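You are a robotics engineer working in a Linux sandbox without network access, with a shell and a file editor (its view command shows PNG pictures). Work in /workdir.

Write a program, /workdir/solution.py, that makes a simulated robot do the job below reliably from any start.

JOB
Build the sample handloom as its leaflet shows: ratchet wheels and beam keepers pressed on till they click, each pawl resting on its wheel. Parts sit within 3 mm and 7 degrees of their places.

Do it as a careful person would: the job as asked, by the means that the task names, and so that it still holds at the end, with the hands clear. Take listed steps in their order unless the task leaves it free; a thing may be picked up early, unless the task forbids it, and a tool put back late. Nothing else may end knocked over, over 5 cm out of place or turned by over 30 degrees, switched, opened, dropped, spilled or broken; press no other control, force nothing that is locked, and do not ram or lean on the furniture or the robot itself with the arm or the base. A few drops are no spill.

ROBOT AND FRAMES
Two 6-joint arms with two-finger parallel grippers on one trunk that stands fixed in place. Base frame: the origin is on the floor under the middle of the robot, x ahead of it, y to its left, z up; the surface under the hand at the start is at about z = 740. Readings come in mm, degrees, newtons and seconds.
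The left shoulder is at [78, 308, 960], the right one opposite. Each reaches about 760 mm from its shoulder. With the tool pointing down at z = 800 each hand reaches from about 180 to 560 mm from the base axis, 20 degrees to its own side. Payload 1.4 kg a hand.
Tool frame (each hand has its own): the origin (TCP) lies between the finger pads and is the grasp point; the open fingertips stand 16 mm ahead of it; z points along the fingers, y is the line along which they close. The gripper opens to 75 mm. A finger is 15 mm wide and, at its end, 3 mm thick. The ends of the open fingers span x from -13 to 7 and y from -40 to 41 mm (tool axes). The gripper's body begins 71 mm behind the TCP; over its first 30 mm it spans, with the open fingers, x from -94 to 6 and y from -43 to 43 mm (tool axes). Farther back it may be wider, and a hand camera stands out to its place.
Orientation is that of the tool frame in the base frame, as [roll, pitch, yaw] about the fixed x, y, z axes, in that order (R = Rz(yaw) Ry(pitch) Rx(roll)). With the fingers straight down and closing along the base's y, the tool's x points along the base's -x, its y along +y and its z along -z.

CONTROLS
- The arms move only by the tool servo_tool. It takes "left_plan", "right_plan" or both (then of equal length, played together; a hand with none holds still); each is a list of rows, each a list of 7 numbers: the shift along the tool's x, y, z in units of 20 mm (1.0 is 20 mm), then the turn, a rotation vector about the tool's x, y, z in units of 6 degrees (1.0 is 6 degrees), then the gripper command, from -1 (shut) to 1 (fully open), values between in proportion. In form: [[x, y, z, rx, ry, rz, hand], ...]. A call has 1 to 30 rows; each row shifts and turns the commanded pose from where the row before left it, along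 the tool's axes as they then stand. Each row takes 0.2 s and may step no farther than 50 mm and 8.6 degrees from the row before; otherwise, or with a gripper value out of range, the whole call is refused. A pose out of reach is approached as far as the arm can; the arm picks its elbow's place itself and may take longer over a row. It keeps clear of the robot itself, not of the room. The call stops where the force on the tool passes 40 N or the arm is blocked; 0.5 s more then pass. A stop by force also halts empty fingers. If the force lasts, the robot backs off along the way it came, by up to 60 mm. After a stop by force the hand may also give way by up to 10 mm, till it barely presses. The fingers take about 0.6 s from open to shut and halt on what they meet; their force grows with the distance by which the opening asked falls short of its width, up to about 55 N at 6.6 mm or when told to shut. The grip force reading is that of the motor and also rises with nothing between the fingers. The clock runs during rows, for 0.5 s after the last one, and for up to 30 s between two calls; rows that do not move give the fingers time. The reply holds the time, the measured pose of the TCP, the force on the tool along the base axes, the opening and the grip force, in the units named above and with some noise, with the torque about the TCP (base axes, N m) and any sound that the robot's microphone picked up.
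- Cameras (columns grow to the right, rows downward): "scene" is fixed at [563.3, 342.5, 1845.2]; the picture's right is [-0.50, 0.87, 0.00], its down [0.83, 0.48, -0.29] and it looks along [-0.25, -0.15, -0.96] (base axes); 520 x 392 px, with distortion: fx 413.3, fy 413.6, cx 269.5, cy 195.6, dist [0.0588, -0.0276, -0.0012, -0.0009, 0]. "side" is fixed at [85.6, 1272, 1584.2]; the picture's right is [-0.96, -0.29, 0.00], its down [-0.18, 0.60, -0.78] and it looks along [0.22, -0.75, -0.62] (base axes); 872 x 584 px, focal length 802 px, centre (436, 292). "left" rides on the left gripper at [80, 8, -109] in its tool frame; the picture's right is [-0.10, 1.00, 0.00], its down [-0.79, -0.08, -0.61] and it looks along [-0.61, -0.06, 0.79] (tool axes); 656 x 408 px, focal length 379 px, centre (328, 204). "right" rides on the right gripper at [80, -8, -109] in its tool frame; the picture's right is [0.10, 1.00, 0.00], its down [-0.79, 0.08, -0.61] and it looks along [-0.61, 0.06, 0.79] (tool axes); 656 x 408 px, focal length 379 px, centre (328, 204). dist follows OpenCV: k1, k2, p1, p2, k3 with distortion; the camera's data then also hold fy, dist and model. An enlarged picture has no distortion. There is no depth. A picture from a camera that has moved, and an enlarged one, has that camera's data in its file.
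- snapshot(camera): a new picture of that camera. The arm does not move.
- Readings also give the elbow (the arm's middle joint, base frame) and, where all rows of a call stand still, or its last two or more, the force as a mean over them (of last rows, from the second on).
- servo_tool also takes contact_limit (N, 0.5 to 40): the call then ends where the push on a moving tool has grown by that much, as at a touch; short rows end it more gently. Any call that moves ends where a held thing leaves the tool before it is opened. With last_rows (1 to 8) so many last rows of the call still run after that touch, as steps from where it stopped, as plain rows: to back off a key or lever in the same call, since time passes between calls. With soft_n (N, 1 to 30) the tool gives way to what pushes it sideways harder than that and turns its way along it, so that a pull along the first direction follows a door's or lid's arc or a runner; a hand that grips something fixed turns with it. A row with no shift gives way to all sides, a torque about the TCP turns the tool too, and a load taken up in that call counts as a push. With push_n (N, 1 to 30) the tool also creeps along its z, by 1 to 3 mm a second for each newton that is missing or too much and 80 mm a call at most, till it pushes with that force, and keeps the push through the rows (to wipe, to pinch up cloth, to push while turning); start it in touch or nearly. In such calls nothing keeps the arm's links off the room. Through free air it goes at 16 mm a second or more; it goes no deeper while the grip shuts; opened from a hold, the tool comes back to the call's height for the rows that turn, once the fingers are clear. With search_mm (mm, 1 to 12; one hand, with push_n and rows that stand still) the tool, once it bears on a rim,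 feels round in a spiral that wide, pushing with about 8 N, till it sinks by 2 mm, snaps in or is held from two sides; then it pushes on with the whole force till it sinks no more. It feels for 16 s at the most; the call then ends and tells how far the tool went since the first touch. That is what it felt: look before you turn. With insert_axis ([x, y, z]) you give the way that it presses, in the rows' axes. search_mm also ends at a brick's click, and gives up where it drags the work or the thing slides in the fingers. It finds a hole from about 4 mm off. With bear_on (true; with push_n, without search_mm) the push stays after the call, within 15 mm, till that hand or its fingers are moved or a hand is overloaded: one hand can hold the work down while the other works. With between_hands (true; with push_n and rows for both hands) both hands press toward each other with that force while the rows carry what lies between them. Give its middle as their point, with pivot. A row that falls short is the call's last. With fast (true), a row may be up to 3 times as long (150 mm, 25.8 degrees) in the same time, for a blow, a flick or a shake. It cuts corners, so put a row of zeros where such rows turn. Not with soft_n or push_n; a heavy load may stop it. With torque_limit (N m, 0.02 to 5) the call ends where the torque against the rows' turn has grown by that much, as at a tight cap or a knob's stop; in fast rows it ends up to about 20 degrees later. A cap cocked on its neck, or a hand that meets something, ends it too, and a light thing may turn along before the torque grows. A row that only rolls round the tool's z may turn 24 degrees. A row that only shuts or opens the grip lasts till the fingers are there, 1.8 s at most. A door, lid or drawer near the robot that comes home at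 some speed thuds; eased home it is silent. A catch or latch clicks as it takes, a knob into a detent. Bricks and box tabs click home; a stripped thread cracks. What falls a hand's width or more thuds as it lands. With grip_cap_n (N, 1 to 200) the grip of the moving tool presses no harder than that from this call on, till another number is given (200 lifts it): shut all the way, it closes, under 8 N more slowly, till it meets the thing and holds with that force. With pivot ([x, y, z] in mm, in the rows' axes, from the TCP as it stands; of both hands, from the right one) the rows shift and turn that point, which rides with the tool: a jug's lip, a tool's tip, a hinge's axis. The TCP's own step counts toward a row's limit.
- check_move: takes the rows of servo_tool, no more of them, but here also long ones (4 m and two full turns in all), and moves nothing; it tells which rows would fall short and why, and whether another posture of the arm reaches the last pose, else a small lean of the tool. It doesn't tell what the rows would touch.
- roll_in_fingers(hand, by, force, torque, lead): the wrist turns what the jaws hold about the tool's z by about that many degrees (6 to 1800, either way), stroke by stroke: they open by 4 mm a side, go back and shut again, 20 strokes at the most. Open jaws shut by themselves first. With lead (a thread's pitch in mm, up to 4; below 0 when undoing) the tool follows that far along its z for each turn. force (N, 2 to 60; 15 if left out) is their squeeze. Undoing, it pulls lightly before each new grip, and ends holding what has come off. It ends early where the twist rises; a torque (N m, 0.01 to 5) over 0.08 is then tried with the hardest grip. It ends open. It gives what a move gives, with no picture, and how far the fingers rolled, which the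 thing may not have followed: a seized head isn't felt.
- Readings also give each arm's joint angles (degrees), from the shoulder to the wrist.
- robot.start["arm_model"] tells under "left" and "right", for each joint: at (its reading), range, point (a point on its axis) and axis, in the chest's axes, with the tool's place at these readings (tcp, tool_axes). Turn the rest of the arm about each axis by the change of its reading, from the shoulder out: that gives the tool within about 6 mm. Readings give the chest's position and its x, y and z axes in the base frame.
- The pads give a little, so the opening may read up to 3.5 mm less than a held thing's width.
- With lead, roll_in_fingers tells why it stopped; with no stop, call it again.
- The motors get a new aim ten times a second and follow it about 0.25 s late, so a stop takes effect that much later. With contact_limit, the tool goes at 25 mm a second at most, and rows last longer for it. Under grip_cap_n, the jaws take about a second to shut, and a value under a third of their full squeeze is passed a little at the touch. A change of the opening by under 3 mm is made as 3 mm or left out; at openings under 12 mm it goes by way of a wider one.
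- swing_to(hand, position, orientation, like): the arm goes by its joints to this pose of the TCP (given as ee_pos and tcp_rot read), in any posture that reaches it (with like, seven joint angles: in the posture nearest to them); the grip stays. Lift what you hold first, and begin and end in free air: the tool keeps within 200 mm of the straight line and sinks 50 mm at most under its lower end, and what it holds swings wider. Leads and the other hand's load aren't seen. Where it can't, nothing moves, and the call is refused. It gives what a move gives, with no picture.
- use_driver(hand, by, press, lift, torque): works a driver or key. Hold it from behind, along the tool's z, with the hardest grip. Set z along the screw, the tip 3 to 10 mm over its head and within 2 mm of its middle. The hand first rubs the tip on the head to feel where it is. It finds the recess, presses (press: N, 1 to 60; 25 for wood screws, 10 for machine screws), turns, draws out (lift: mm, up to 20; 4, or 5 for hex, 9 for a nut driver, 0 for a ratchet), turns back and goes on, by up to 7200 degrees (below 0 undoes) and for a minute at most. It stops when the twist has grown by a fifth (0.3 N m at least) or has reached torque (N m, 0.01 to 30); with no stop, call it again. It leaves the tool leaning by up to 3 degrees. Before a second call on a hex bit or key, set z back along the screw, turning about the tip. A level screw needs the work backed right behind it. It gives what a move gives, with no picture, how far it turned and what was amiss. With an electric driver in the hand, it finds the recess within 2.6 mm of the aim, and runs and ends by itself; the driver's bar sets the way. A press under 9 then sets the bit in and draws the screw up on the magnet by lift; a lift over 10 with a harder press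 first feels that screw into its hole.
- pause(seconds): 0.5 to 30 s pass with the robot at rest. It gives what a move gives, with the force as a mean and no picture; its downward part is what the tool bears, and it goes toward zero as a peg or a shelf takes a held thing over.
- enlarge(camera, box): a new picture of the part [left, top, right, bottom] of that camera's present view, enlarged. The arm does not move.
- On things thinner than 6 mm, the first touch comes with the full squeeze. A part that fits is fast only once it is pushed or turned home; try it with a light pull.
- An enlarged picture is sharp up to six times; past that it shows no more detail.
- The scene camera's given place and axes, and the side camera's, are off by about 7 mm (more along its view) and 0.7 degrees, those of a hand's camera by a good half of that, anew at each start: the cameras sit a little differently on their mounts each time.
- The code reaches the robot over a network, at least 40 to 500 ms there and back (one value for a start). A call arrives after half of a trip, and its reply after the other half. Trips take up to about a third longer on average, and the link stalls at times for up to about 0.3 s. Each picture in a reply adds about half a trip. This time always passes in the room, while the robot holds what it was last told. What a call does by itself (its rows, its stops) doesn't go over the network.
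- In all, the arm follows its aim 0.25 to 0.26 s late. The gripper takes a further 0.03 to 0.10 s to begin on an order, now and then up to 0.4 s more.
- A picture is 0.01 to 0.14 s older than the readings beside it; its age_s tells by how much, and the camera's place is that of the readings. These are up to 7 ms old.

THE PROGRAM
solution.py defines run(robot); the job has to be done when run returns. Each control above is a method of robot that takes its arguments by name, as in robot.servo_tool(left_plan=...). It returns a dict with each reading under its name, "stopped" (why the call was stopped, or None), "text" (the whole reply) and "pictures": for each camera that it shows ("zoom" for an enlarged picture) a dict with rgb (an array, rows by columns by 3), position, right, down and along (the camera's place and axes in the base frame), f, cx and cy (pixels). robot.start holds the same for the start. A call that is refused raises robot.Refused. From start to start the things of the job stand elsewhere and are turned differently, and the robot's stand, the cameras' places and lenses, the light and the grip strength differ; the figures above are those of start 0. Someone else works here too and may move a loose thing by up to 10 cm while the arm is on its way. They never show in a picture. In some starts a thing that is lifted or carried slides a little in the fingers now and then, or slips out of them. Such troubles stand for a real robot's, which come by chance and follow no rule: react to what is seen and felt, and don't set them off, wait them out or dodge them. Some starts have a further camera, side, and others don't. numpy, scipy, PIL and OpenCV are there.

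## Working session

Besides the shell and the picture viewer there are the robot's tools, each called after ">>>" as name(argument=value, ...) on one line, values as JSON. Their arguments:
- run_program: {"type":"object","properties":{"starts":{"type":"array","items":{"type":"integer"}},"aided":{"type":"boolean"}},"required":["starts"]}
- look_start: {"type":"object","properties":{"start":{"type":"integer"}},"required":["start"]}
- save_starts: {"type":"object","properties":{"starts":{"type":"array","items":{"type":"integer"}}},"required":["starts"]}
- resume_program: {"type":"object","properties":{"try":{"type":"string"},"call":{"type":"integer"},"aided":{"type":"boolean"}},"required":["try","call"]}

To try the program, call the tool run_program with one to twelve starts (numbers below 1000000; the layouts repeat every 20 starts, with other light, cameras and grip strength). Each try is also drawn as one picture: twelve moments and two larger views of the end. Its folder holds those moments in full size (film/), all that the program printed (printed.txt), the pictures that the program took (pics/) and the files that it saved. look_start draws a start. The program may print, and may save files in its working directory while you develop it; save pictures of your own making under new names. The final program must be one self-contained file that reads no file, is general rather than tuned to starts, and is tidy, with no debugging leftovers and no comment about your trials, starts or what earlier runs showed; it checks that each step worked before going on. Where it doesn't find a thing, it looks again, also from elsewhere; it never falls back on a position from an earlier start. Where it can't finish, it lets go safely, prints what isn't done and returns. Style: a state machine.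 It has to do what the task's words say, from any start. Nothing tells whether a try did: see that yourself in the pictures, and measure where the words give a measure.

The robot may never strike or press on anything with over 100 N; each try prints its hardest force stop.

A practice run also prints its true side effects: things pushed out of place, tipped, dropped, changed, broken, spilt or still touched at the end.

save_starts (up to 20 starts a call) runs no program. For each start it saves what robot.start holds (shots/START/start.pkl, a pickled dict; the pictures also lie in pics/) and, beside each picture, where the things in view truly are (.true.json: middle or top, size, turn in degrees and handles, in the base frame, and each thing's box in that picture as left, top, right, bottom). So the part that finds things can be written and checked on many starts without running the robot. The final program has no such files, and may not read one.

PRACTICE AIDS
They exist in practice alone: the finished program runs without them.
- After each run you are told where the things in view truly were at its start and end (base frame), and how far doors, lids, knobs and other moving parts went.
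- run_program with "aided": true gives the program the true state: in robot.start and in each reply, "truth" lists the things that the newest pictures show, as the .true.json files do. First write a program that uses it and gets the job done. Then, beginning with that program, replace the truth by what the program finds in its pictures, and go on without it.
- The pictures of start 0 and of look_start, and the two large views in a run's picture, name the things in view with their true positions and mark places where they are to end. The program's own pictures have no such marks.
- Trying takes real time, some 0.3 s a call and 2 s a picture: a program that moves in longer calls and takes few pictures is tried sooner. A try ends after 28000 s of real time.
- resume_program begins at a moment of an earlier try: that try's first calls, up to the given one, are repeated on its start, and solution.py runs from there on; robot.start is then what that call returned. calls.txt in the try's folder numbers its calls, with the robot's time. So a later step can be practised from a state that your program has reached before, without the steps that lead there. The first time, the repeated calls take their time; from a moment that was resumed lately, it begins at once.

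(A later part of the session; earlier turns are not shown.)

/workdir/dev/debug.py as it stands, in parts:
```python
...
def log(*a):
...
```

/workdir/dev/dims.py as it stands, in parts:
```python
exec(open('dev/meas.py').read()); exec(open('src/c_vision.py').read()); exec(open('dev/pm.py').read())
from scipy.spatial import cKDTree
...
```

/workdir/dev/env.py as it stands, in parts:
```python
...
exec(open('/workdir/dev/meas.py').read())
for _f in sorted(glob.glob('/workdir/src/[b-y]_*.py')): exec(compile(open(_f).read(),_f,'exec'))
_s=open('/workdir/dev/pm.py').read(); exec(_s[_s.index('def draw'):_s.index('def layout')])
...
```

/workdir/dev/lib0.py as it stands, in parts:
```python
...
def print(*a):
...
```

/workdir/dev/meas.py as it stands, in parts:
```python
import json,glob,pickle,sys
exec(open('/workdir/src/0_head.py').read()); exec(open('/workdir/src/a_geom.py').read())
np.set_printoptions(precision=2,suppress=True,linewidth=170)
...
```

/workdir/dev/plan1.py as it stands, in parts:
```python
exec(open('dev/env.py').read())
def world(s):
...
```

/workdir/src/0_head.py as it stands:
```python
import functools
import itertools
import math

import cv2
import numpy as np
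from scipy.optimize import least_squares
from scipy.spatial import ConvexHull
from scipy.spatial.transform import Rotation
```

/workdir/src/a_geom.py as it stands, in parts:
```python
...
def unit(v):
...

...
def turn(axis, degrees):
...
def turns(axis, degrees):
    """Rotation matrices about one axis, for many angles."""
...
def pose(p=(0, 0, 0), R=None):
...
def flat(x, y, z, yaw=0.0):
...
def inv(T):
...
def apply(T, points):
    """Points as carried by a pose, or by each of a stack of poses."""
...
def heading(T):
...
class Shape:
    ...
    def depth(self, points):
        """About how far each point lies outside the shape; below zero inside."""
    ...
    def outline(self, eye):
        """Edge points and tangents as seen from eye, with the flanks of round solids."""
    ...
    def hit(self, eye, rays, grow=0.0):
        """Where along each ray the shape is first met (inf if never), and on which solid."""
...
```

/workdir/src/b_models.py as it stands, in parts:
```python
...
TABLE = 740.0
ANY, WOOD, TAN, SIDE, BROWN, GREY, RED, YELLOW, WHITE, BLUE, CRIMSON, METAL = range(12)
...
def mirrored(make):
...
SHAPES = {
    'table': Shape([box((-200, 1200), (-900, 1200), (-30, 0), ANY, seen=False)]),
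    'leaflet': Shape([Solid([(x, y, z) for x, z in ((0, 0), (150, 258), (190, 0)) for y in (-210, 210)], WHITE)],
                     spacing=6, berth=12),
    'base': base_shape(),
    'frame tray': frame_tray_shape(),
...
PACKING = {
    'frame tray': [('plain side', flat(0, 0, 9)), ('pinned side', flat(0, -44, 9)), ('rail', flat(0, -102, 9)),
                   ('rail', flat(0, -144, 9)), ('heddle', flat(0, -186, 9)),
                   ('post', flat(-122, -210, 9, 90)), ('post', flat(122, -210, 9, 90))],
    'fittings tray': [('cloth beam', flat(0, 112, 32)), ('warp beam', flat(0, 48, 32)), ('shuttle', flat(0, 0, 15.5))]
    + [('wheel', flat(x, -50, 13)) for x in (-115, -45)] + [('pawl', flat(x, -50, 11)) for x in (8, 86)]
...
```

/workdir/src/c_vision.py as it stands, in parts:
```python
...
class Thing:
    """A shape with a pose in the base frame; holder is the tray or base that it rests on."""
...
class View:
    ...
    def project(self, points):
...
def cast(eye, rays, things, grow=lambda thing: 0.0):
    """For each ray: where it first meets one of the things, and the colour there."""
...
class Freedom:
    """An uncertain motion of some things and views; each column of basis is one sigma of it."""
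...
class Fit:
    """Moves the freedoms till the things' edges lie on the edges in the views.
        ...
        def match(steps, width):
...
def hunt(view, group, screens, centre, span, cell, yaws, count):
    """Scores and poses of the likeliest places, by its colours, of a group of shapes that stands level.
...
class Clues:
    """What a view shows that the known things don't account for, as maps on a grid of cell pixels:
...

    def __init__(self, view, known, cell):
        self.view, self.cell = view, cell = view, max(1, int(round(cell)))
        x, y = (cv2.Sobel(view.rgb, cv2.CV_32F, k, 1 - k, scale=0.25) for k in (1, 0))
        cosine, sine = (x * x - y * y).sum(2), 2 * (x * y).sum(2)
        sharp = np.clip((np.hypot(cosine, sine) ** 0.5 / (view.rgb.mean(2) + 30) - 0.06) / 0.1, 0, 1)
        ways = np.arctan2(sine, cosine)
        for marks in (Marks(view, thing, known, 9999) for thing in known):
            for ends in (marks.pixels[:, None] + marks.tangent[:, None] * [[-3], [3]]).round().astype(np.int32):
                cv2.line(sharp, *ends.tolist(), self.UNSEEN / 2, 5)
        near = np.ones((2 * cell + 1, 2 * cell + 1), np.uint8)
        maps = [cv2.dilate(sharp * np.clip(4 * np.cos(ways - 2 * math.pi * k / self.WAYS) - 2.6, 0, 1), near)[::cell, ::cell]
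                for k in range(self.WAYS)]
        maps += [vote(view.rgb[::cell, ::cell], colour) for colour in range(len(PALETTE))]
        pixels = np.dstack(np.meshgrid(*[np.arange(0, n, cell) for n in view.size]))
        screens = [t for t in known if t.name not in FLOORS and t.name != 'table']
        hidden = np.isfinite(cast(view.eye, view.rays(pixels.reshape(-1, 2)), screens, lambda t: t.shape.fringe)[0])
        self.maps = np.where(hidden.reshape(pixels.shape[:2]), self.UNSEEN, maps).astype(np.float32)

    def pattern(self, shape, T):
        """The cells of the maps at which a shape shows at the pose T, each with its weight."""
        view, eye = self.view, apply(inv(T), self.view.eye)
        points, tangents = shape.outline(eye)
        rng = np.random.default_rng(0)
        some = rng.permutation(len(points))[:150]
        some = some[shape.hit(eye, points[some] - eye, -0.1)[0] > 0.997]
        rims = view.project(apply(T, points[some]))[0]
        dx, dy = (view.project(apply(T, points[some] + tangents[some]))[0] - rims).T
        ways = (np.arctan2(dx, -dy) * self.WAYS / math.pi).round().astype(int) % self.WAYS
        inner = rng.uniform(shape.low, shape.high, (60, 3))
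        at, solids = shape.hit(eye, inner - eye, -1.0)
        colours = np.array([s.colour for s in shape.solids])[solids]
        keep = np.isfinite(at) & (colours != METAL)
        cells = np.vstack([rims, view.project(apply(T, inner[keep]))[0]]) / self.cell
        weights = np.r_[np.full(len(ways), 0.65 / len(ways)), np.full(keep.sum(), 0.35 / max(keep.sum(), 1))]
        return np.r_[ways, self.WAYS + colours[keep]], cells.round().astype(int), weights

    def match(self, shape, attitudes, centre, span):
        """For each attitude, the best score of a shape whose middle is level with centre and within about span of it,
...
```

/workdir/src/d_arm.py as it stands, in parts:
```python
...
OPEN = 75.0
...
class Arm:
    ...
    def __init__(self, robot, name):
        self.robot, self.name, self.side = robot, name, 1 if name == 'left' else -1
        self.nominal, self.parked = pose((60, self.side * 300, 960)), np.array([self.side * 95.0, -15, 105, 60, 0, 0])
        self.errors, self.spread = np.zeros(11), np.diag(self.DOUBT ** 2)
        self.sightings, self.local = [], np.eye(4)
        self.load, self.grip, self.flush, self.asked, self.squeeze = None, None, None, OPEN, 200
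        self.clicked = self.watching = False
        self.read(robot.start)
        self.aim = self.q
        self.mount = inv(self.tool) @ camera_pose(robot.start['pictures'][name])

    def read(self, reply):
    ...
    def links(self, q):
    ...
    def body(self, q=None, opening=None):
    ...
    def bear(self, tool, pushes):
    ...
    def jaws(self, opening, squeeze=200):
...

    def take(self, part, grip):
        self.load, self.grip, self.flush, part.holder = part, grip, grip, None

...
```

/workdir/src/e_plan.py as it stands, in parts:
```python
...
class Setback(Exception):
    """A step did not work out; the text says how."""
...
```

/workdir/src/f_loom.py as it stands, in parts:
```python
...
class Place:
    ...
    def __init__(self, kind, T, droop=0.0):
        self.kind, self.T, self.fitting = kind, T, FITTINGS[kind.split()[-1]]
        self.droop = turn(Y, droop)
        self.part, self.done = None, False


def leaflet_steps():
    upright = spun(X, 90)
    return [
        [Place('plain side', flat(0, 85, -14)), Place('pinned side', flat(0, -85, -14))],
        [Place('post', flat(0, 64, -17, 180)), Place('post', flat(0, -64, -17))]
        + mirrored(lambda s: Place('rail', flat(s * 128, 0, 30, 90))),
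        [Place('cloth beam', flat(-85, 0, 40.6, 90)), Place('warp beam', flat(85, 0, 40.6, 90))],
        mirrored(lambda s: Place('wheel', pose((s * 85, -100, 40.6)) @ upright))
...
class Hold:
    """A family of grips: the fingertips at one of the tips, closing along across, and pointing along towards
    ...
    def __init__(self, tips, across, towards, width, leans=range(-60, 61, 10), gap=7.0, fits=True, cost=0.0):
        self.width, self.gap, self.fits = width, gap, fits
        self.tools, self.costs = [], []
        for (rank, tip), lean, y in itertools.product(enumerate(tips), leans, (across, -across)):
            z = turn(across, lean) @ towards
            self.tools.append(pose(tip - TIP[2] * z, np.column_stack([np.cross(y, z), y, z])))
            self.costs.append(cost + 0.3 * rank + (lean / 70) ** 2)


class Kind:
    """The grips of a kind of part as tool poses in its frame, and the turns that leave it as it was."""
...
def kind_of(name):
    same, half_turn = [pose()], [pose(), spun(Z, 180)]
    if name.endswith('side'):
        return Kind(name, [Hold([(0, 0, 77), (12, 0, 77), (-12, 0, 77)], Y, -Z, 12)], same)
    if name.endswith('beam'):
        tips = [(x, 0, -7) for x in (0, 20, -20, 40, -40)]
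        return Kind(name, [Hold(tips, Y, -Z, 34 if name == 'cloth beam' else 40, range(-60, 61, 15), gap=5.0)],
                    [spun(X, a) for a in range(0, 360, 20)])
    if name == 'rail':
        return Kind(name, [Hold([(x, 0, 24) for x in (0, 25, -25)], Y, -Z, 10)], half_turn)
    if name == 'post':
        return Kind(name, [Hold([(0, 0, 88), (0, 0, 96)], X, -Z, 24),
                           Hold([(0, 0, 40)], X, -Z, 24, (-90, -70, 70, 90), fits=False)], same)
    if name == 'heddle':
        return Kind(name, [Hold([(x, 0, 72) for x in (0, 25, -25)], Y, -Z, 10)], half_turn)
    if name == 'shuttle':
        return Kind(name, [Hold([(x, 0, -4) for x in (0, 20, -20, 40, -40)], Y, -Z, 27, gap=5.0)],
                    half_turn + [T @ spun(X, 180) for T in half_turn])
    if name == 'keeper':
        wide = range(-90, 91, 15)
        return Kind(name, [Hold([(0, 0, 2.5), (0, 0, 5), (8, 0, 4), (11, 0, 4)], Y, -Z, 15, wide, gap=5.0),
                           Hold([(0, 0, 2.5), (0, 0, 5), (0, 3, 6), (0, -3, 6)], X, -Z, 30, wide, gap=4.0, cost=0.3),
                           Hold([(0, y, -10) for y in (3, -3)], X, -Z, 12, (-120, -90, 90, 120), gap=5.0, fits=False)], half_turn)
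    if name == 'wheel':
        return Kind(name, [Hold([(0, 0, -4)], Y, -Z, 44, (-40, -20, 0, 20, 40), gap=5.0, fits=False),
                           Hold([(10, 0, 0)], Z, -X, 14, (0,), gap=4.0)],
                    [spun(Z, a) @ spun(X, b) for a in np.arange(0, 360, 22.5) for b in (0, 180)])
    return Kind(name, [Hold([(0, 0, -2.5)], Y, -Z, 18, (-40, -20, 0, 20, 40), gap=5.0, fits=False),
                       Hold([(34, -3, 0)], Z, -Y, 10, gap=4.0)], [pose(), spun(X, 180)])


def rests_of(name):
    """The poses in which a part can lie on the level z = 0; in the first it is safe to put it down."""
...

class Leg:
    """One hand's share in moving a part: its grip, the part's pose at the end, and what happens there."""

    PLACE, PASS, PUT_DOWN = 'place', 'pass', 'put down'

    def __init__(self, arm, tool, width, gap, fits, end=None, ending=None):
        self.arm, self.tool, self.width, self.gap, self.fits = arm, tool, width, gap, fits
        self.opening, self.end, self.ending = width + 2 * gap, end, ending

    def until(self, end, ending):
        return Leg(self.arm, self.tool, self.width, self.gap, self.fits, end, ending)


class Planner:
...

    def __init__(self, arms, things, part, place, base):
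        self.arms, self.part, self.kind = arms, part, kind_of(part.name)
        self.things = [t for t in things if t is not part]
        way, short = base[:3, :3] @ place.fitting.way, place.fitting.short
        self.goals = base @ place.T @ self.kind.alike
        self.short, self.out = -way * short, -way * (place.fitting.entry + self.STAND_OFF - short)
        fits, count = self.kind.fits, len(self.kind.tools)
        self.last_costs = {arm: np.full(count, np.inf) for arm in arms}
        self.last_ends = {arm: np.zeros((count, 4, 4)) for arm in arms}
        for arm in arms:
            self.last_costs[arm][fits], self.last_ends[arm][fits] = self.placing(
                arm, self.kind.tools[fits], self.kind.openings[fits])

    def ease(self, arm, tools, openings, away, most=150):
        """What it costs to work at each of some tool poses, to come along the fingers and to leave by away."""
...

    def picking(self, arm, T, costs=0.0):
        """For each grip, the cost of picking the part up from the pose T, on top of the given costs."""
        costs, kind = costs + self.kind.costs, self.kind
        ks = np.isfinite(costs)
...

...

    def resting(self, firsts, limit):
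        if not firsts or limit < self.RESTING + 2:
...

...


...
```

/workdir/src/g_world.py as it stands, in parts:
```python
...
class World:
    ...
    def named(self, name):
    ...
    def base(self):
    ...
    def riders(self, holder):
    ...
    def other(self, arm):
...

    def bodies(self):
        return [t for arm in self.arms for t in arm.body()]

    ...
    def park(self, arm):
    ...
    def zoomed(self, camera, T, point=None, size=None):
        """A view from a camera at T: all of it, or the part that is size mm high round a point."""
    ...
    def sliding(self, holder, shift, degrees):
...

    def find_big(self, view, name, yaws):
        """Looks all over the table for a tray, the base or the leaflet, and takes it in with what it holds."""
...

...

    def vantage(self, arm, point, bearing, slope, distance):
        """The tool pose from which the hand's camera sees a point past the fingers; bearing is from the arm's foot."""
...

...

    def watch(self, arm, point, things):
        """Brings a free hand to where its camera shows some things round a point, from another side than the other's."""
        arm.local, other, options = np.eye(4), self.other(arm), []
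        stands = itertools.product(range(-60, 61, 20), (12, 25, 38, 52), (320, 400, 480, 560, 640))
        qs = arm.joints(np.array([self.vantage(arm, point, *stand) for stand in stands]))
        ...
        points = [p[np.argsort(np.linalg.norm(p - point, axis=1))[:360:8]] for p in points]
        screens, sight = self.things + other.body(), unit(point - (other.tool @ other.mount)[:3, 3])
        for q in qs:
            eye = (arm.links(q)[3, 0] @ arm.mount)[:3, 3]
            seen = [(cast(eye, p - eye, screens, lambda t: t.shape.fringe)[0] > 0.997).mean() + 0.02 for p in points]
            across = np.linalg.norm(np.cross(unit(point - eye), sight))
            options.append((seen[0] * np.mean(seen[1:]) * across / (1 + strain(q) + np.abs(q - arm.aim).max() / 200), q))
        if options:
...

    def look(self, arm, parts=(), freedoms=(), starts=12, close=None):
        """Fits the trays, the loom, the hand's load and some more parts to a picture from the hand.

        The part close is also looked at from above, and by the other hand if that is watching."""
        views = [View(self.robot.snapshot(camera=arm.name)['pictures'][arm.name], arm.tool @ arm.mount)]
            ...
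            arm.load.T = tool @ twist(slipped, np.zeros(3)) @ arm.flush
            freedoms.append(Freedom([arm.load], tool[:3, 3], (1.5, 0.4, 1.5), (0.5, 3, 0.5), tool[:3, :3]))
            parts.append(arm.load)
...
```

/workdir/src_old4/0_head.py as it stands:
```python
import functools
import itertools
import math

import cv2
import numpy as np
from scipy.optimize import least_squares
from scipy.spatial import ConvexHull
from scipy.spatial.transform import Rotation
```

View /workdir/v/a.png

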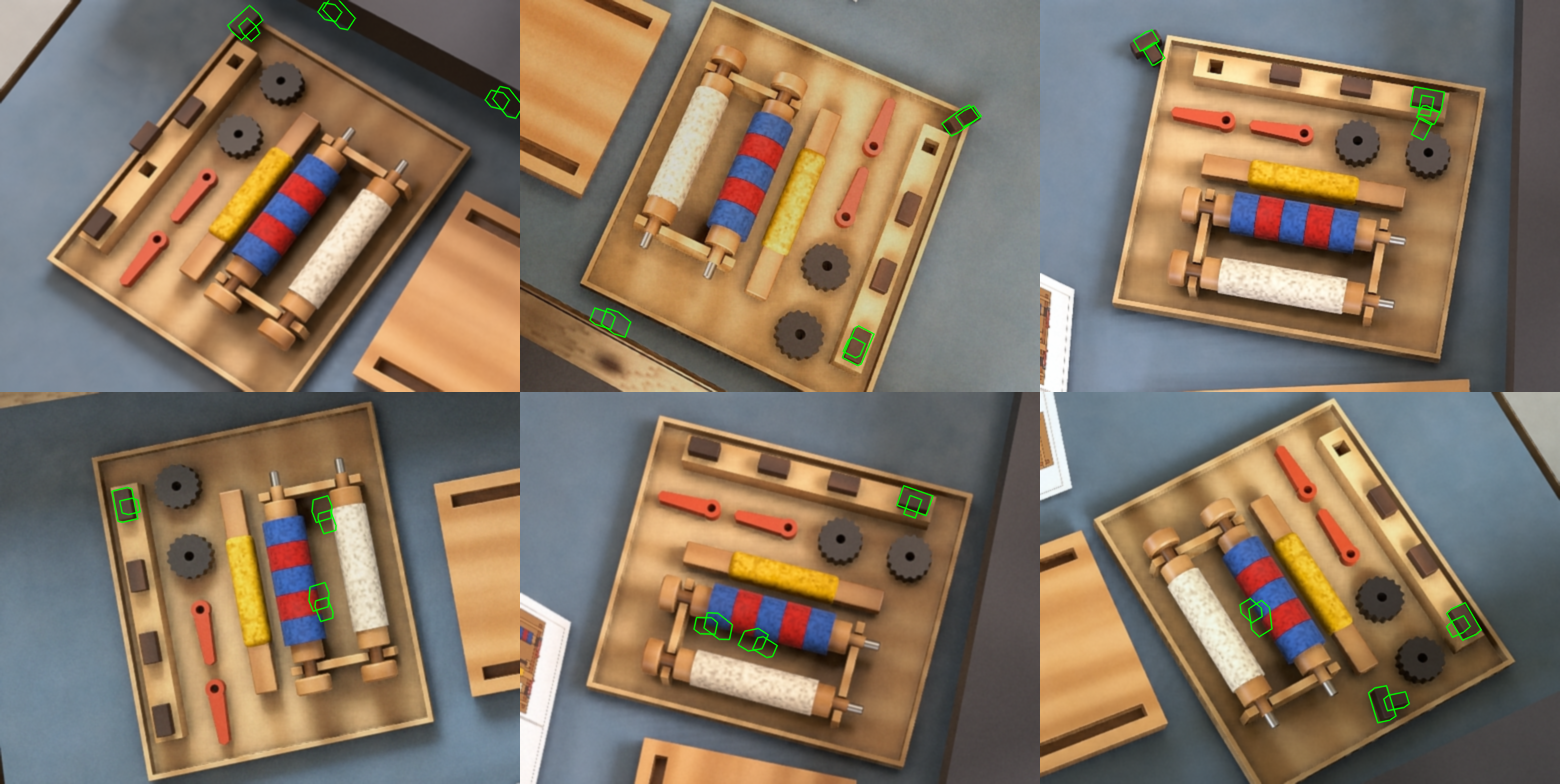

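```bash
cd /workdir && cp -r src /tmp/src_plan && sed 's#/workdir/src/\[b-y\]#/tmp/src_plan/[b-y]#' dev/env.py > /tmp/env_plan.py && sed "s#dev/env.py#/tmp/env_plan.py#" dev/plan1.py > /tmp/plan1.py && (nohup python3 /tmp/plan1.py $(seq 0 19) > /tmp/plan_all.txt 2>&1 &) ; sleep 2; echo started
```

```text
started
```

```bash
cd /workdir && python3 - <<'E'
import glob,re,collections
S=collections.defaultdict(list)
for d in sorted(glob.glob('runs/019_*')+glob.glob('runs/02[0-9]_*')+glob.glob('runs/03*')):
    st=kind=None
    try: L=open(d+'/log.txt').read().split('\n')
    except: continue
    for l in L:
        m=re.match(r'\d+ == (\w+) (.*?) ?clock',l)
        if m: st,kind=m.groups(); continue
        if ' fit ' in l and st in('spot','weigh','check','offer','insert','survey'):
            if st=='survey':
                if 'trunk' in l: S[(st,'')]+= [float(x) for x in re.findall(r'(?:tray|base) (\d\.\d\d)/',l)]
                continue
            ms=re.findall(re.escape(kind)+r' (\d\.\d\d)/(\d+) \[',l)
            if ms: S[(st,kind.split()[-1])].append(float((ms[0] if st in('spot','check') else ms[-1])[0]))
for k in sorted(S): v=sorted(S[k]); print(k,len(v),v[:5],v[len(v)//2])
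E
cat /tmp/plan_all.txt
```

```text
('check', 'beam') 8 [0.57, 0.64, 0.66, 0.76, 0.78] 0.78
('check', 'keeper') 3 [0.79, 0.9, 0.97] 0.9
('check', 'post') 10 [0.85, 0.88, 0.9, 0.91, 0.91] 0.93
('check', 'rail') 9 [0.76, 0.77, 0.88, 0.88, 0.9] 0.9
('check', 'side') 11 [0.85, 0.88, 0.88, 0.88, 0.91] 0.92
('check', 'wheel') 3 [0.74, 0.78, 0.95] 0.78
('insert', 'beam') 8 [0.66, 0.73, 0.78, 0.78, 0.78] 0.78
('insert', 'keeper') 4 [0.64, 0.71, 0.73, 0.79] 0.73
('insert', 'post') 15 [0.7, 0.72, 0.74, 0.77, 0.77] 0.83
('insert', 'rail') 17 [0.84, 0.85, 0.86, 0.91, 0.91] 0.93
('insert', 'side') 37 [0.5, 0.71, 0.77, 0.78, 0.79] 0.9
('insert', 'wheel') 2 [0.61, 0.87] 0.87
('offer', 'wheel') 2 [0.89, 0.95] 0.95
('spot', 'beam') 16 [0.8, 0.82, 0.83, 0.84, 0.84] 0.86
('spot', 'keeper') 12 [0.44, 0.56, 0.94, 0.99, 0.99] 1.0
('spot', 'pawl') 2 [1.0, 1.0] 1.0
('spot', 'post') 23 [0.81, 0.81, 0.83, 0.85, 0.85] 0.89
('spot', 'rail') 15 [0.79, 0.84, 0.91, 0.92, 0.93] 0.95
('spot', 'side') 21 [0.7, 0.74, 0.74, 0.76, 0.78] 0.82
('spot', 'wheel') 10 [0.3, 0.36, 0.37, 0.83, 0.84] 0.86
('survey', '') 18 [0.75, 0.81, 0.82, 0.82, 0.83] 0.86
('weigh', 'beam') 8 [0.84, 0.84, 0.87, 0.9, 0.93] 0.93
('weigh', 'keeper') 5 [0.76, 0.83, 0.89, 0.92, 0.99] 0.89
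('weigh', 'post') 14 [0.72, 0.77, 0.77, 0.85, 0.85] 0.87
('weigh', 'rail') 10 [0.68, 0.88, 0.89, 0.91, 0.93] 0.94
('weigh', 'side') 12 [0.58, 0.74, 0.79, 0.81, 0.81] 0.84
('weigh', 'wheel') 4 [0.86, 0.89, 0.97, 1.0] 0.97
0  -89 pla L0|pin L0|pos L3|pos L_7|rai L0|rai L2|clo L1|war L1|whe RL8|whe RL8|kee R_8|kee R1|kee R_8|kee R2|paw RL6|paw RL6|hed L0|shu L3 14s
```

```bash
cd /workdir && python3 - <<'E'
def sub(f,a,b,n=1):
    s=open(f).read(); assert s.count(a)>=1,(f,a); open(f,'w').write(s.replace(a,b) if n==0 else s.replace(a,b,n))
def cut(f,a,b,new):
    s=open(f).read(); i=s.index(a); j=s.index(b,i) if b else len(s); open(f,'w').write(s[:i]+new+s[j:])
sub('src/0_head.py','import functools','import contextlib\nimport functools')
f='src/c_vision.py'
sub(f,'''    def __init__(self, view, known, cell):
        self.view, self.cell = view, cell = view, max(1, int(round(cell)))
''','''    def __init__(self, view, known, shape, centre):
        self.view, self.shape, self.centre = view, shape, centre
        self.pixel, depth = view.project(centre)
        self.scale = view.f / depth
        self.cell = cell = max(2, round(self.scale * shape.reach / 45))
''')
cut(f,'    def pattern(self, shape, T):',None,'''    def pattern(self, T):
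        """The maps and the cells in which the shape shows at the pose T, each with its weight."""
        view, shape, eye = self.view, self.shape, apply(inv(T), self.view.eye)
        points, tangents = shape.outline(eye)
        rng = np.random.default_rng(0)
        some = rng.permutation(len(points))[:150]
        some = some[shape.hit(eye, points[some] - eye, -0.1)[0] > 0.997]
        rims = view.project(apply(T, points[some]))[0]
        dx, dy = (view.project(apply(T, points[some] + tangents[some]))[0] - rims).T
        ways = (np.arctan2(dx, -dy) * self.WAYS / math.pi).round().astype(int) % self.WAYS
        inner = rng.uniform(shape.low, shape.high, (60, 3))
        at, solids = shape.hit(eye, inner - eye, -1.0)
        colours = np.array([s.colour for s in shape.solids])[solids]
        keep = np.isfinite(at) & (colours != METAL)
        cells = np.vstack([rims, view.project(apply(T, inner[keep]))[0]]) / self.cell
        weights = np.r_[np.full(len(ways), 0.65 / max(len(ways), 1)), np.full(keep.sum(), 0.35 / max(keep.sum(), 1))]
        return np.r_[ways, self.WAYS + colours[keep]], cells.round().astype(int), weights.astype(np.float32)

    def match(self, attitudes, span):
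        """For each attitude of the shape: its best score up to span mm from the centre, and the ray to its middle there."""
        reach, extent = (int(size * self.scale / self.cell) + 1 for size in (span, 2 * self.shape.reach))
        edge = reach + extent + int(np.abs(self.pixel - np.clip(self.pixel, 0, self.view.size)).max() / self.cell) + 2
        maps, scores, shifts = np.pad(self.maps, [(0, 0), (edge, edge), (edge, edge)]), [], []
        for R in attitudes:
            ks, cells, weights = self.pattern(pose(self.centre - R @ self.shape.middle, R))
            score = sum(weight * maps[k, i:i + 2 * reach + 1, j:j + 2 * reach + 1]
                        for k, (j, i), weight in zip(ks, cells + edge - reach, weights))
            scores.append(score.max())
            shifts.append(np.unravel_index(score.argmax(), score.shape)[::-1])
        return np.array(scores), unit(self.view.rays(self.pixel + (np.array(shifts) - reach) * self.cell))


def crossing(eyes, rays):
    """Where each pair of rays from two eyes comes closest, and by how many mm the rays miss each other."""
    across = np.eye(3) - np.einsum('kni,knj->knij', rays, rays)
    points = np.linalg.solve(across.sum(0), np.einsum('knij,kj->ni', across, eyes)[..., None])[..., 0]
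    return points, np.abs(unit(np.cross(*rays)) @ (eyes[0] - eyes[1]))
''')
f='src/f_loom.py'
sub(f,'''        return Kind(name, [Hold([(0, 0, 77), (12, 0, 77), (-12, 0, 77)], Y, -Z, 12)], same)''',
'''        fallen = mirrored(lambda s: Hold([(x, 3 * s, 73) for x in (-107, 107)], X, s * Y, 30.8, (-20, 0, 20), 3.5, False))
        return Kind(name, [Hold([(0, 0, 77), (12, 0, 77), (-12, 0, 77)], Y, -Z, 12)] + fallen, same)''')
sub(f,'''        return Kind(name, [Hold([(x, 0, 24) for x in (0, 25, -25)], Y, -Z, 10)], half_turn)''',
'''        return Kind(name, [Hold([(x, 0, 24) for x in (0, 25, -25)], Y, -Z, 10),
                           Hold([(x, 2.5, 22) for x in (55, -55)], Z, Y, 44, (-30, 0, 30), 5.0, False)], half_turn)''')
sub(f,'''Hold([(0, 0, 40)], X, -Z, 24, (-90, -70, 70, 90), fits=False)], same)''','''Hold([(0, 0, 40)], X, -Z, 24, (-90, -70, 70, 90), fits=False),
                           Hold([(0, 0, 30)], Y, -Z, 20, (-90, -70, 70, 90), fits=False)], same)''')
sub(f,'''Y, -Z, 27, gap=5.0)],''','''Y, -Z, 27, gap=5.0),
                           Hold([(x, 0, 0) for x in (75, -75)], Z, Y, 10, (-30, 0, 30), fits=False)],''')
sub(f,'''Hold([(0, y, -10) for y in (3, -3)], X, -Z, 12, (-120, -90, 90, 120), gap=5.0, fits=False)], half_turn)''',
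'''Hold([(0, y, -10) for y in (3, -3)], X, -Z, 12, range(90, 271, 30), 5.0, False),
                           Hold([(0, 0, -8)], Y, -Z, 12, range(90, 271, 30), 5.0, False)], half_turn)''')
sub(f,'''class Leg:''','''def attitudes(name, tilted):
    """The ways in which a part may lie turned: at rest on a level, or leaning on something as well."""
    rests = [T[:3, :3] for T in rests_of(name)]
    if tilted:
        rests += [turn(Y, math.degrees(math.acos(1 - (k + 0.5) / 20))) @ turn(Z, 137.5 * k) for k in range(40)]
    return np.vstack([turns(Z, np.arange(0, 360, np.clip(400 / SHAPES[name].reach, 4, 12))) @ R for R in rests])


class Leg:''')
sub(f,'''    def __init__(self, arms, things, part, place, base):
        self.arms, self.part, self.kind = arms, part, kind_of(part.name)
''','''    def __init__(self, arms, things, part, place, base, whim=0):
        """After setbacks, a whim above 0 makes it try other grips."""
        self.arms, self.part, self.kind = arms, part, kind_of(part.name)
        self.costs = self.kind.costs + np.random.default_rng(whim).uniform(0, min(whim, 3), len(self.kind.costs))
''')
s=open(f).read(); i=s.index('    def ease(self'); s=s[:i]+s[i:].replace('self.kind.costs','self.costs'); open(f,'w').write(s)
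sub(f,'''    def resting(self, firsts, limit):''','''    def anywhere(self, held):
        """The leg that puts a held part down where that is easiest."""
        spots = self.spots()
        costs = self.ease(held.arm, spots @ held.tool, np.full(len(spots), held.opening), self.LIFT * Z)
        if not np.isfinite(costs).any():
            raise Setback(f'there is no room to put the {self.part.name} down')
        return held.until(spots[costs.argmin()], Leg.PUT_DOWN)

    def resting(self, firsts, limit):''')
sub(f,'''        self.part, self.done = None, False
''','''        self.part, self.done = None, False

    def drooped(self, T):
        return pose(T[:3, 3], self.droop @ T[:3, :3])

    def holds(self, T):
        """Tells whether the part, at the pose T in the base's frame, sits here."""
        shape, off = SHAPES[self.kind], inv(self.drooped(self.T)) @ T
        return np.linalg.norm(apply(off, shape.middle) - shape.middle) < 3.5 and shape.depth(apply(off, shape.corners)).max() < 5.5
''')
f='src/d_arm.py'
sub(f,"self.load, self.grip, self.flush, self.asked, self.squeeze = None, None, None, OPEN, 200","self.load, self.grip, self.flush, self.width = None, None, None, 0.0\n        self.asked, self.squeeze = OPEN, 200")
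sub(f,"        self.load, self.grip, self.flush, part.holder = part, grip, grip, None","        self.load, self.grip, self.flush, self.width, part.holder = part, grip, grip, self.opening, None")
sub(f,'''    def take(self''','''    def relax(self):
        """Takes the aim back to where the tool is, and forgets a load that is no longer between the fingers."""
        self.bear(self.tool, [])
        self.jaws(self.asked, self.squeeze)
        if self.opening < self.width - 4:
            self.load = None

    def take(self''')
f='src/g_world.py'
cut(f,'    def find_big(','    def vantage(','''    def unseen(self, things):
        """All that may hide some things from above."""
        return [t for t in self.things if t not in things] + self.bodies()

    def locate(self, view, holder, centre, span, yaws):
        """Looks for a tray, the base or the leaflet, with what it holds, up to span from centre."""
        things, level, options = self.riders(holder), TABLE - holder.shape.low[2], []
        group, known = [(t.shape, inv(holder.T) @ t.T) for t in things], self.unseen(things)

        def put(T):
            for thing, (_, local) in zip(things, group):
                thing.T = T @ local
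        taken = [apply(t.T, t.shape.middle) for t in self.holders if t is not holder]
        found = [T for _, T in hunt(view, group, known, (*centre, level), span, 8, yaws, 24)
                 if all(np.linalg.norm((apply(T, holder.shape.middle) - point)[:2]) > 200 for point in taken)]
        before = holder.T
        for T in found[:4]:
            put(hunt(view, group, known, T[:3, 3], (60, 60), 4, heading(T) + np.arange(-8, 9, 2), 1)[0][1])
            fit = Fit([view], things, known + things, [Freedom(things, holder.T[:3, 3], (8, 8, 0), (0, 0, 2)),
                                                       Freedom(things, holder.T[:3, 3], (0, 0, 6), (0.6, 0.6, 0))], 24)
            if fit.support[holder] > 0.4:
                options.append((fit.score, flat(*holder.T[:2, 3], level, heading(holder.T))))
        put(max(options, key=lambda option: option[0], default=(0, before))[1])
        if not options:
            raise Setback(f'the {holder.name} is not to be seen')

    def survey(self):
        """Finds the big things in the picture from above, and that camera's true pose with them."""
        del self.things[3:]
        whole = self.zoomed('scene', self.overhead)
        for name, yaws in (('fittings tray', range(0, 360, 8)), ('base', range(0, 180, 8)),
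                           ('frame tray', range(0, 360, 8)), ('leaflet', range(-48, 49, 8))):
            holder = Thing(name, SHAPES[name], pose())
            self.things += [holder] + [Thing(kind, SHAPES[kind], T, holder) for kind, T in PACKING.get(name, [])]
            self.locate(whole, holder, (520, 250), (350, 750), yaws)
        views = [whole] + [self.zoomed('scene', self.overhead, apply(t.T, t.shape.middle), 380) for t in self.holders]
        big, middle = self.holders + self.named('leaflet'), self.base.T[:3, 3]
        freedoms = [Freedom(views + self.things[3:], middle, (12, 12, 0), (0, 0, 0.7)),
                    Freedom(views, middle, (0, 0, 10), (0.7, 0.7, 0))]
        Fit(views, big + [self.trunk], self.things + self.bodies(), freedoms + [self.sliding(t, 4, 1) for t in big], 64)
        self.overhead = whole.T

    def refit(self, holder):
        """Looks from above where a tray or the base stands now."""
        for _ in range(2):
            view = self.zoomed('scene', self.overhead, apply(holder.T, holder.shape.middle), 420)
            fit = Fit([view], self.riders(holder), self.things + self.bodies(), [self.sliding(holder, 5, 1.5)], 48)
            if fit.support[holder] > 0.6:
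                return
            self.locate(self.zoomed('scene', self.overhead), holder, holder.T[:2, 3], (250, 250),
                        heading(holder.T) + np.arange(-64, 65, 8))

''')
cut(f,'    def watch(','        stands = ','''    def watch(self, arm, point, things, eye):
        """Brings a free hand to where its camera shows some things round a point, from another side than an eye."""
        arm.local, options = np.eye(4), []
''')
sub(f,"self.things + other.body(), unit(point - (other.tool @ other.mount)[:3, 3])","self.things + self.other(arm).body(), unit(point - eye)")
sub(f,'''            eye = (arm.links(q)[3, 0] @ arm.mount)[:3, 3]
            seen = [(cast(eye, p - eye, screens, lambda t: t.shape.fringe)[0] > 0.997).mean() + 0.02 for p in points]
            across = np.linalg.norm(np.cross(unit(point - eye), sight))
            options.append((seen[0] * np.mean(seen[1:]) * across''','''            lens = (arm.links(q)[3, 0] @ arm.mount)[:3, 3]
            seen = [(cast(lens, p - lens, screens, lambda t: t.shape.fringe)[0] > 0.997).mean() + 0.02 for p in points]
            across = np.linalg.norm(np.cross(unit(point - lens), sight))
            options.append((seen[0] * np.mean(seen[1:] or 1) * across''')
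sub(f,"def look(self, arm, parts=(), freedoms=(), starts=12, close=None):","def look(self, arm, parts=(), freedoms=(), starts=12, close=None, slack=1.5):")
sub(f,'''        The part close is also looked at from above, and by the other hand if that is watching."""''','''        The part close is also looked at from above, and by the other hand if that is watching. The load may have
        slid in the fingers by about slack mm."""''')
sub(f,"(1.5, 0.4, 1.5), (0.5, 3, 0.5), tool","(slack, 0.4, slack), (0.5, 2 * slack, 0.5), tool")
s=open(f).read().rstrip('\n')+'''


class Search:
    """Finds a part anew that is not where it was thought to be."""

    TILE, LIKELY, SURE = 240.0, 0.5, 0.62

    def __init__(self, world, part, misses):
        """misses holds the points at which it was found before, to no avail."""
        self.world, self.part, self.shape, self.misses = world, part, part.shape, misses
        self.known = [t for t in world.things if t is not part]

    def doubt(self, point):
        return 0.08 * sum(np.linalg.norm(point - miss) < 12 for miss in self.misses)

    def guesses(self, view, centre):
        """The likeliest poses at which the part lies round centre, with their scores."""
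        Rs = attitudes(self.part.name, False)
        scores, rays = Clues(view, self.known, self.shape, centre).match(Rs, 0.55 * self.TILE)
        for k in np.argsort(-scores)[:12]:
            floor = view.eye + rays[k] * min(cast(view.eye, rays[k:k + 1], self.known)[0][0], 2000)
            height = -((self.shape.corners - self.shape.middle) @ Rs[k][2]).min()
            point = floor + rays[k] * height / rays[k, 2]
            yield scores[k] - self.doubt(point), pose(point - Rs[k] @ self.shape.middle, Rs[k])

    def from_above(self, centre):
        return self.world.zoomed('scene', self.world.overhead, centre, self.TILE + 2.2 * self.shape.reach)

    def from_hand(self, centre):
        arm = self.world.nearest(centre)
        self.world.watch(arm, centre, [self.part], self.world.overhead[:3, 3])
        self.world.look(arm, starts=24)
        return self.world.zoomed(arm.name, arm.tool @ arm.mount, centre, self.TILE + 2.2 * self.shape.reach)

    def examine(self, guess):
        """Looks at a place from above and with a hand. Tells how well the part fits there at best, and in what pose."""
        world, part, shape = self.world, self.part, self.shape
        part.T, point, size = guess, apply(guess, shape.middle), 2 * shape.reach + 80
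        arm = world.nearest(point)
        for each in world.arms:
            world.park(each)
        views = [world.zoomed('scene', world.overhead, point, size)]
        world.watch(arm, point, [part], views[0].eye)
        if not arm.watching:
            return 0.0, guess
        world.look(arm, starts=24)
        views.append(world.zoomed(arm.name, arm.tool @ arm.mount, point, size))
        Rs, starts, options = attitudes(part.name, True), [guess], []
        scores, rays = zip(*[Clues(view, self.known, shape, point).match(Rs, 30) for view in views])
        points, gaps_between = crossing(np.array([view.eye for view in views]), np.array(rays))
        for k in np.argsort(gaps_between / 40 - sum(scores))[:60]:
            T = pose(points[k] - Rs[k] @ shape.middle, Rs[k])
            if len(starts) < 12 and all(shape.depth(apply(inv(T) @ S, shape.corners)).max() > 3 for S in starts):
                starts.append(T)
        for part.T in starts:
            middle = apply(part.T, shape.middle)
            fit = Fit(views, [part], world.things, [Freedom([part], middle, 2.5, 120 / shape.reach + 2)], 24)
            sunken = max(TABLE - 2 - apply(part.T, shape.corners)[:, 2].min(), 0)
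            options.append((fit.support[part] * fit.count[part] / (fit.count[part] + 12) - sunken / 30, part.T))
        support, T = max(options, key=lambda option: option[0])
        return support - self.doubt(apply(T, shape.middle)), T

    def run(self, last):
        """Looks round the pose last, then all over the table, and at last with the hands. Tells whether it found it."""
        world, middle = self.world, np.r_[apply(last, self.shape.middle)[:2], TABLE + 15]
        across = unit(np.cross(world.overhead[:3, 0], Z))
        tiles = [middle + self.TILE * (i * across + j * np.cross(across, Z)) for i in range(-5, 6) for j in range(-5, 6)]
        tiles = sorted((p for p in tiles if p[0] > 80 and np.linalg.norm(p - world.nearest(p).nominal[:3, 3]) < 720),
                       key=lambda p: np.linalg.norm(p - middle))
        best, tried = (0.0, last), []
        for seeing, centres, guesses in ((self.from_above, [middle], [(self.LIKELY, last)]),
                                         (self.from_above, tiles[1:], []), (self.from_hand, tiles[:9], [])):
            for arm in world.arms:
                world.park(arm)
            guesses += [guess for centre in centres for guess in self.guesses(seeing(centre), centre)]
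            fresh = len(tried) + 3
            for score, T in sorted(guesses, key=lambda guess: -guess[0]):
                point = apply(T, self.shape.middle)
                if score >= self.LIKELY and len(tried) < fresh and all(np.linalg.norm(point - p) > 20 for p in tried):
                    tried.append(point)
                    best = max(best, self.examine(T), key=lambda option: option[0])
                    if best[0] > self.SURE + 0.1:
                        break
            if best[0] > self.SURE:
                break
        self.part.T = best[1] if best[0] > self.SURE else last
        return best[0] > self.SURE
'''
s=s.replace('''    def bodies(self):''','''    def nearest(self, point):
        return min(self.arms, key=lambda arm: np.linalg.norm(arm.nominal[:3, 3] - point))

    def holder_under(self, part):
        """The tray or base that a part lies on, if any."""
        return next((t for t in self.holders
                     if (np.abs(apply(inv(t.T) @ part.T, part.shape.middle) - t.shape.middle)
                         < (t.shape.high - t.shape.low) / 2)[:2].all()), None)

    def bodies(self):''')
open(f,'w').write(s)
E
cat /tmp/plan_all.txt
```

```text
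0  -89 pla L0|pin L0|pos L3|pos L_7|rai L0|rai L2|clo L1|war L1|whe RL8|whe RL8|kee R_8|kee R1|kee R_8|kee R2|paw RL6|paw RL6|hed L0|shu L3 14s
0   91 pla L3|pin L1|pos L_7|pos L1|rai L0|rai L2|clo RL8|war RL8|whe RL8|whe RL8|kee R_8|kee R_8|kee R1|kee R3|paw RL6|paw RL6|hed L0|shu R3 19s
1  -87 pla L0|pin L0|pos L1|pos L_7|rai L0|rai L3|clo L1|war L1|whe RL8|whe RL8|kee R_8|kee R1|kee R_8|kee R6|paw RL6|paw RL6|hed L0|shu L7 15s
1   93 pla L4|pin L1|pos L_7|pos L1|rai L0|rai L2|clo RL8|war RL8|whe inf|whe RL8|kee R_9|kee R_8|kee R1|kee R_8|paw RL9|paw RL7|hed L0|shu R4 19s
2  -93 pla L1|pin L0|pos L1|pos L_7|rai L0|rai L3|clo L1|war L2|whe RL8|whe RL8|kee R7|kee R1|kee R_9|kee R5|paw RL6|paw RL7|hed L0|shu R7 12s
2   87 pla L3|pin L4|pos L_7|pos L1|rai L0|rai L2|clo RL8|war RL8|whe inf|whe inf|kee R_10|kee R_9|kee R1|kee R4|paw inf|paw inf|hed L0|shu R3 16s
3 -175 pla L2|pin L2|pos L1|pos L1|rai L0|rai L2|clo L1|war L1|whe RL8|whe inf|kee L1|kee R_8|kee L2|kee R1|paw RL6|paw RL8|hed L0|shu L1 8s
3    4 pla L1|pin L0|pos L0|pos L1|rai L0|rai L2|clo L1|war L2|whe LR10|whe RL8|kee L1|kee L2|kee R_8|kee R_8|paw RL7|paw RL6|hed L0|shu L1 11s
4  -89 pla L0|pin L0|pos L1|pos L_7|rai L0|rai L2|clo L1|war L1|whe RL8|whe RL8|kee R_8|kee R1|kee R_8|kee R_8|paw RL6|paw RL6|hed L0|shu L3 12s
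```

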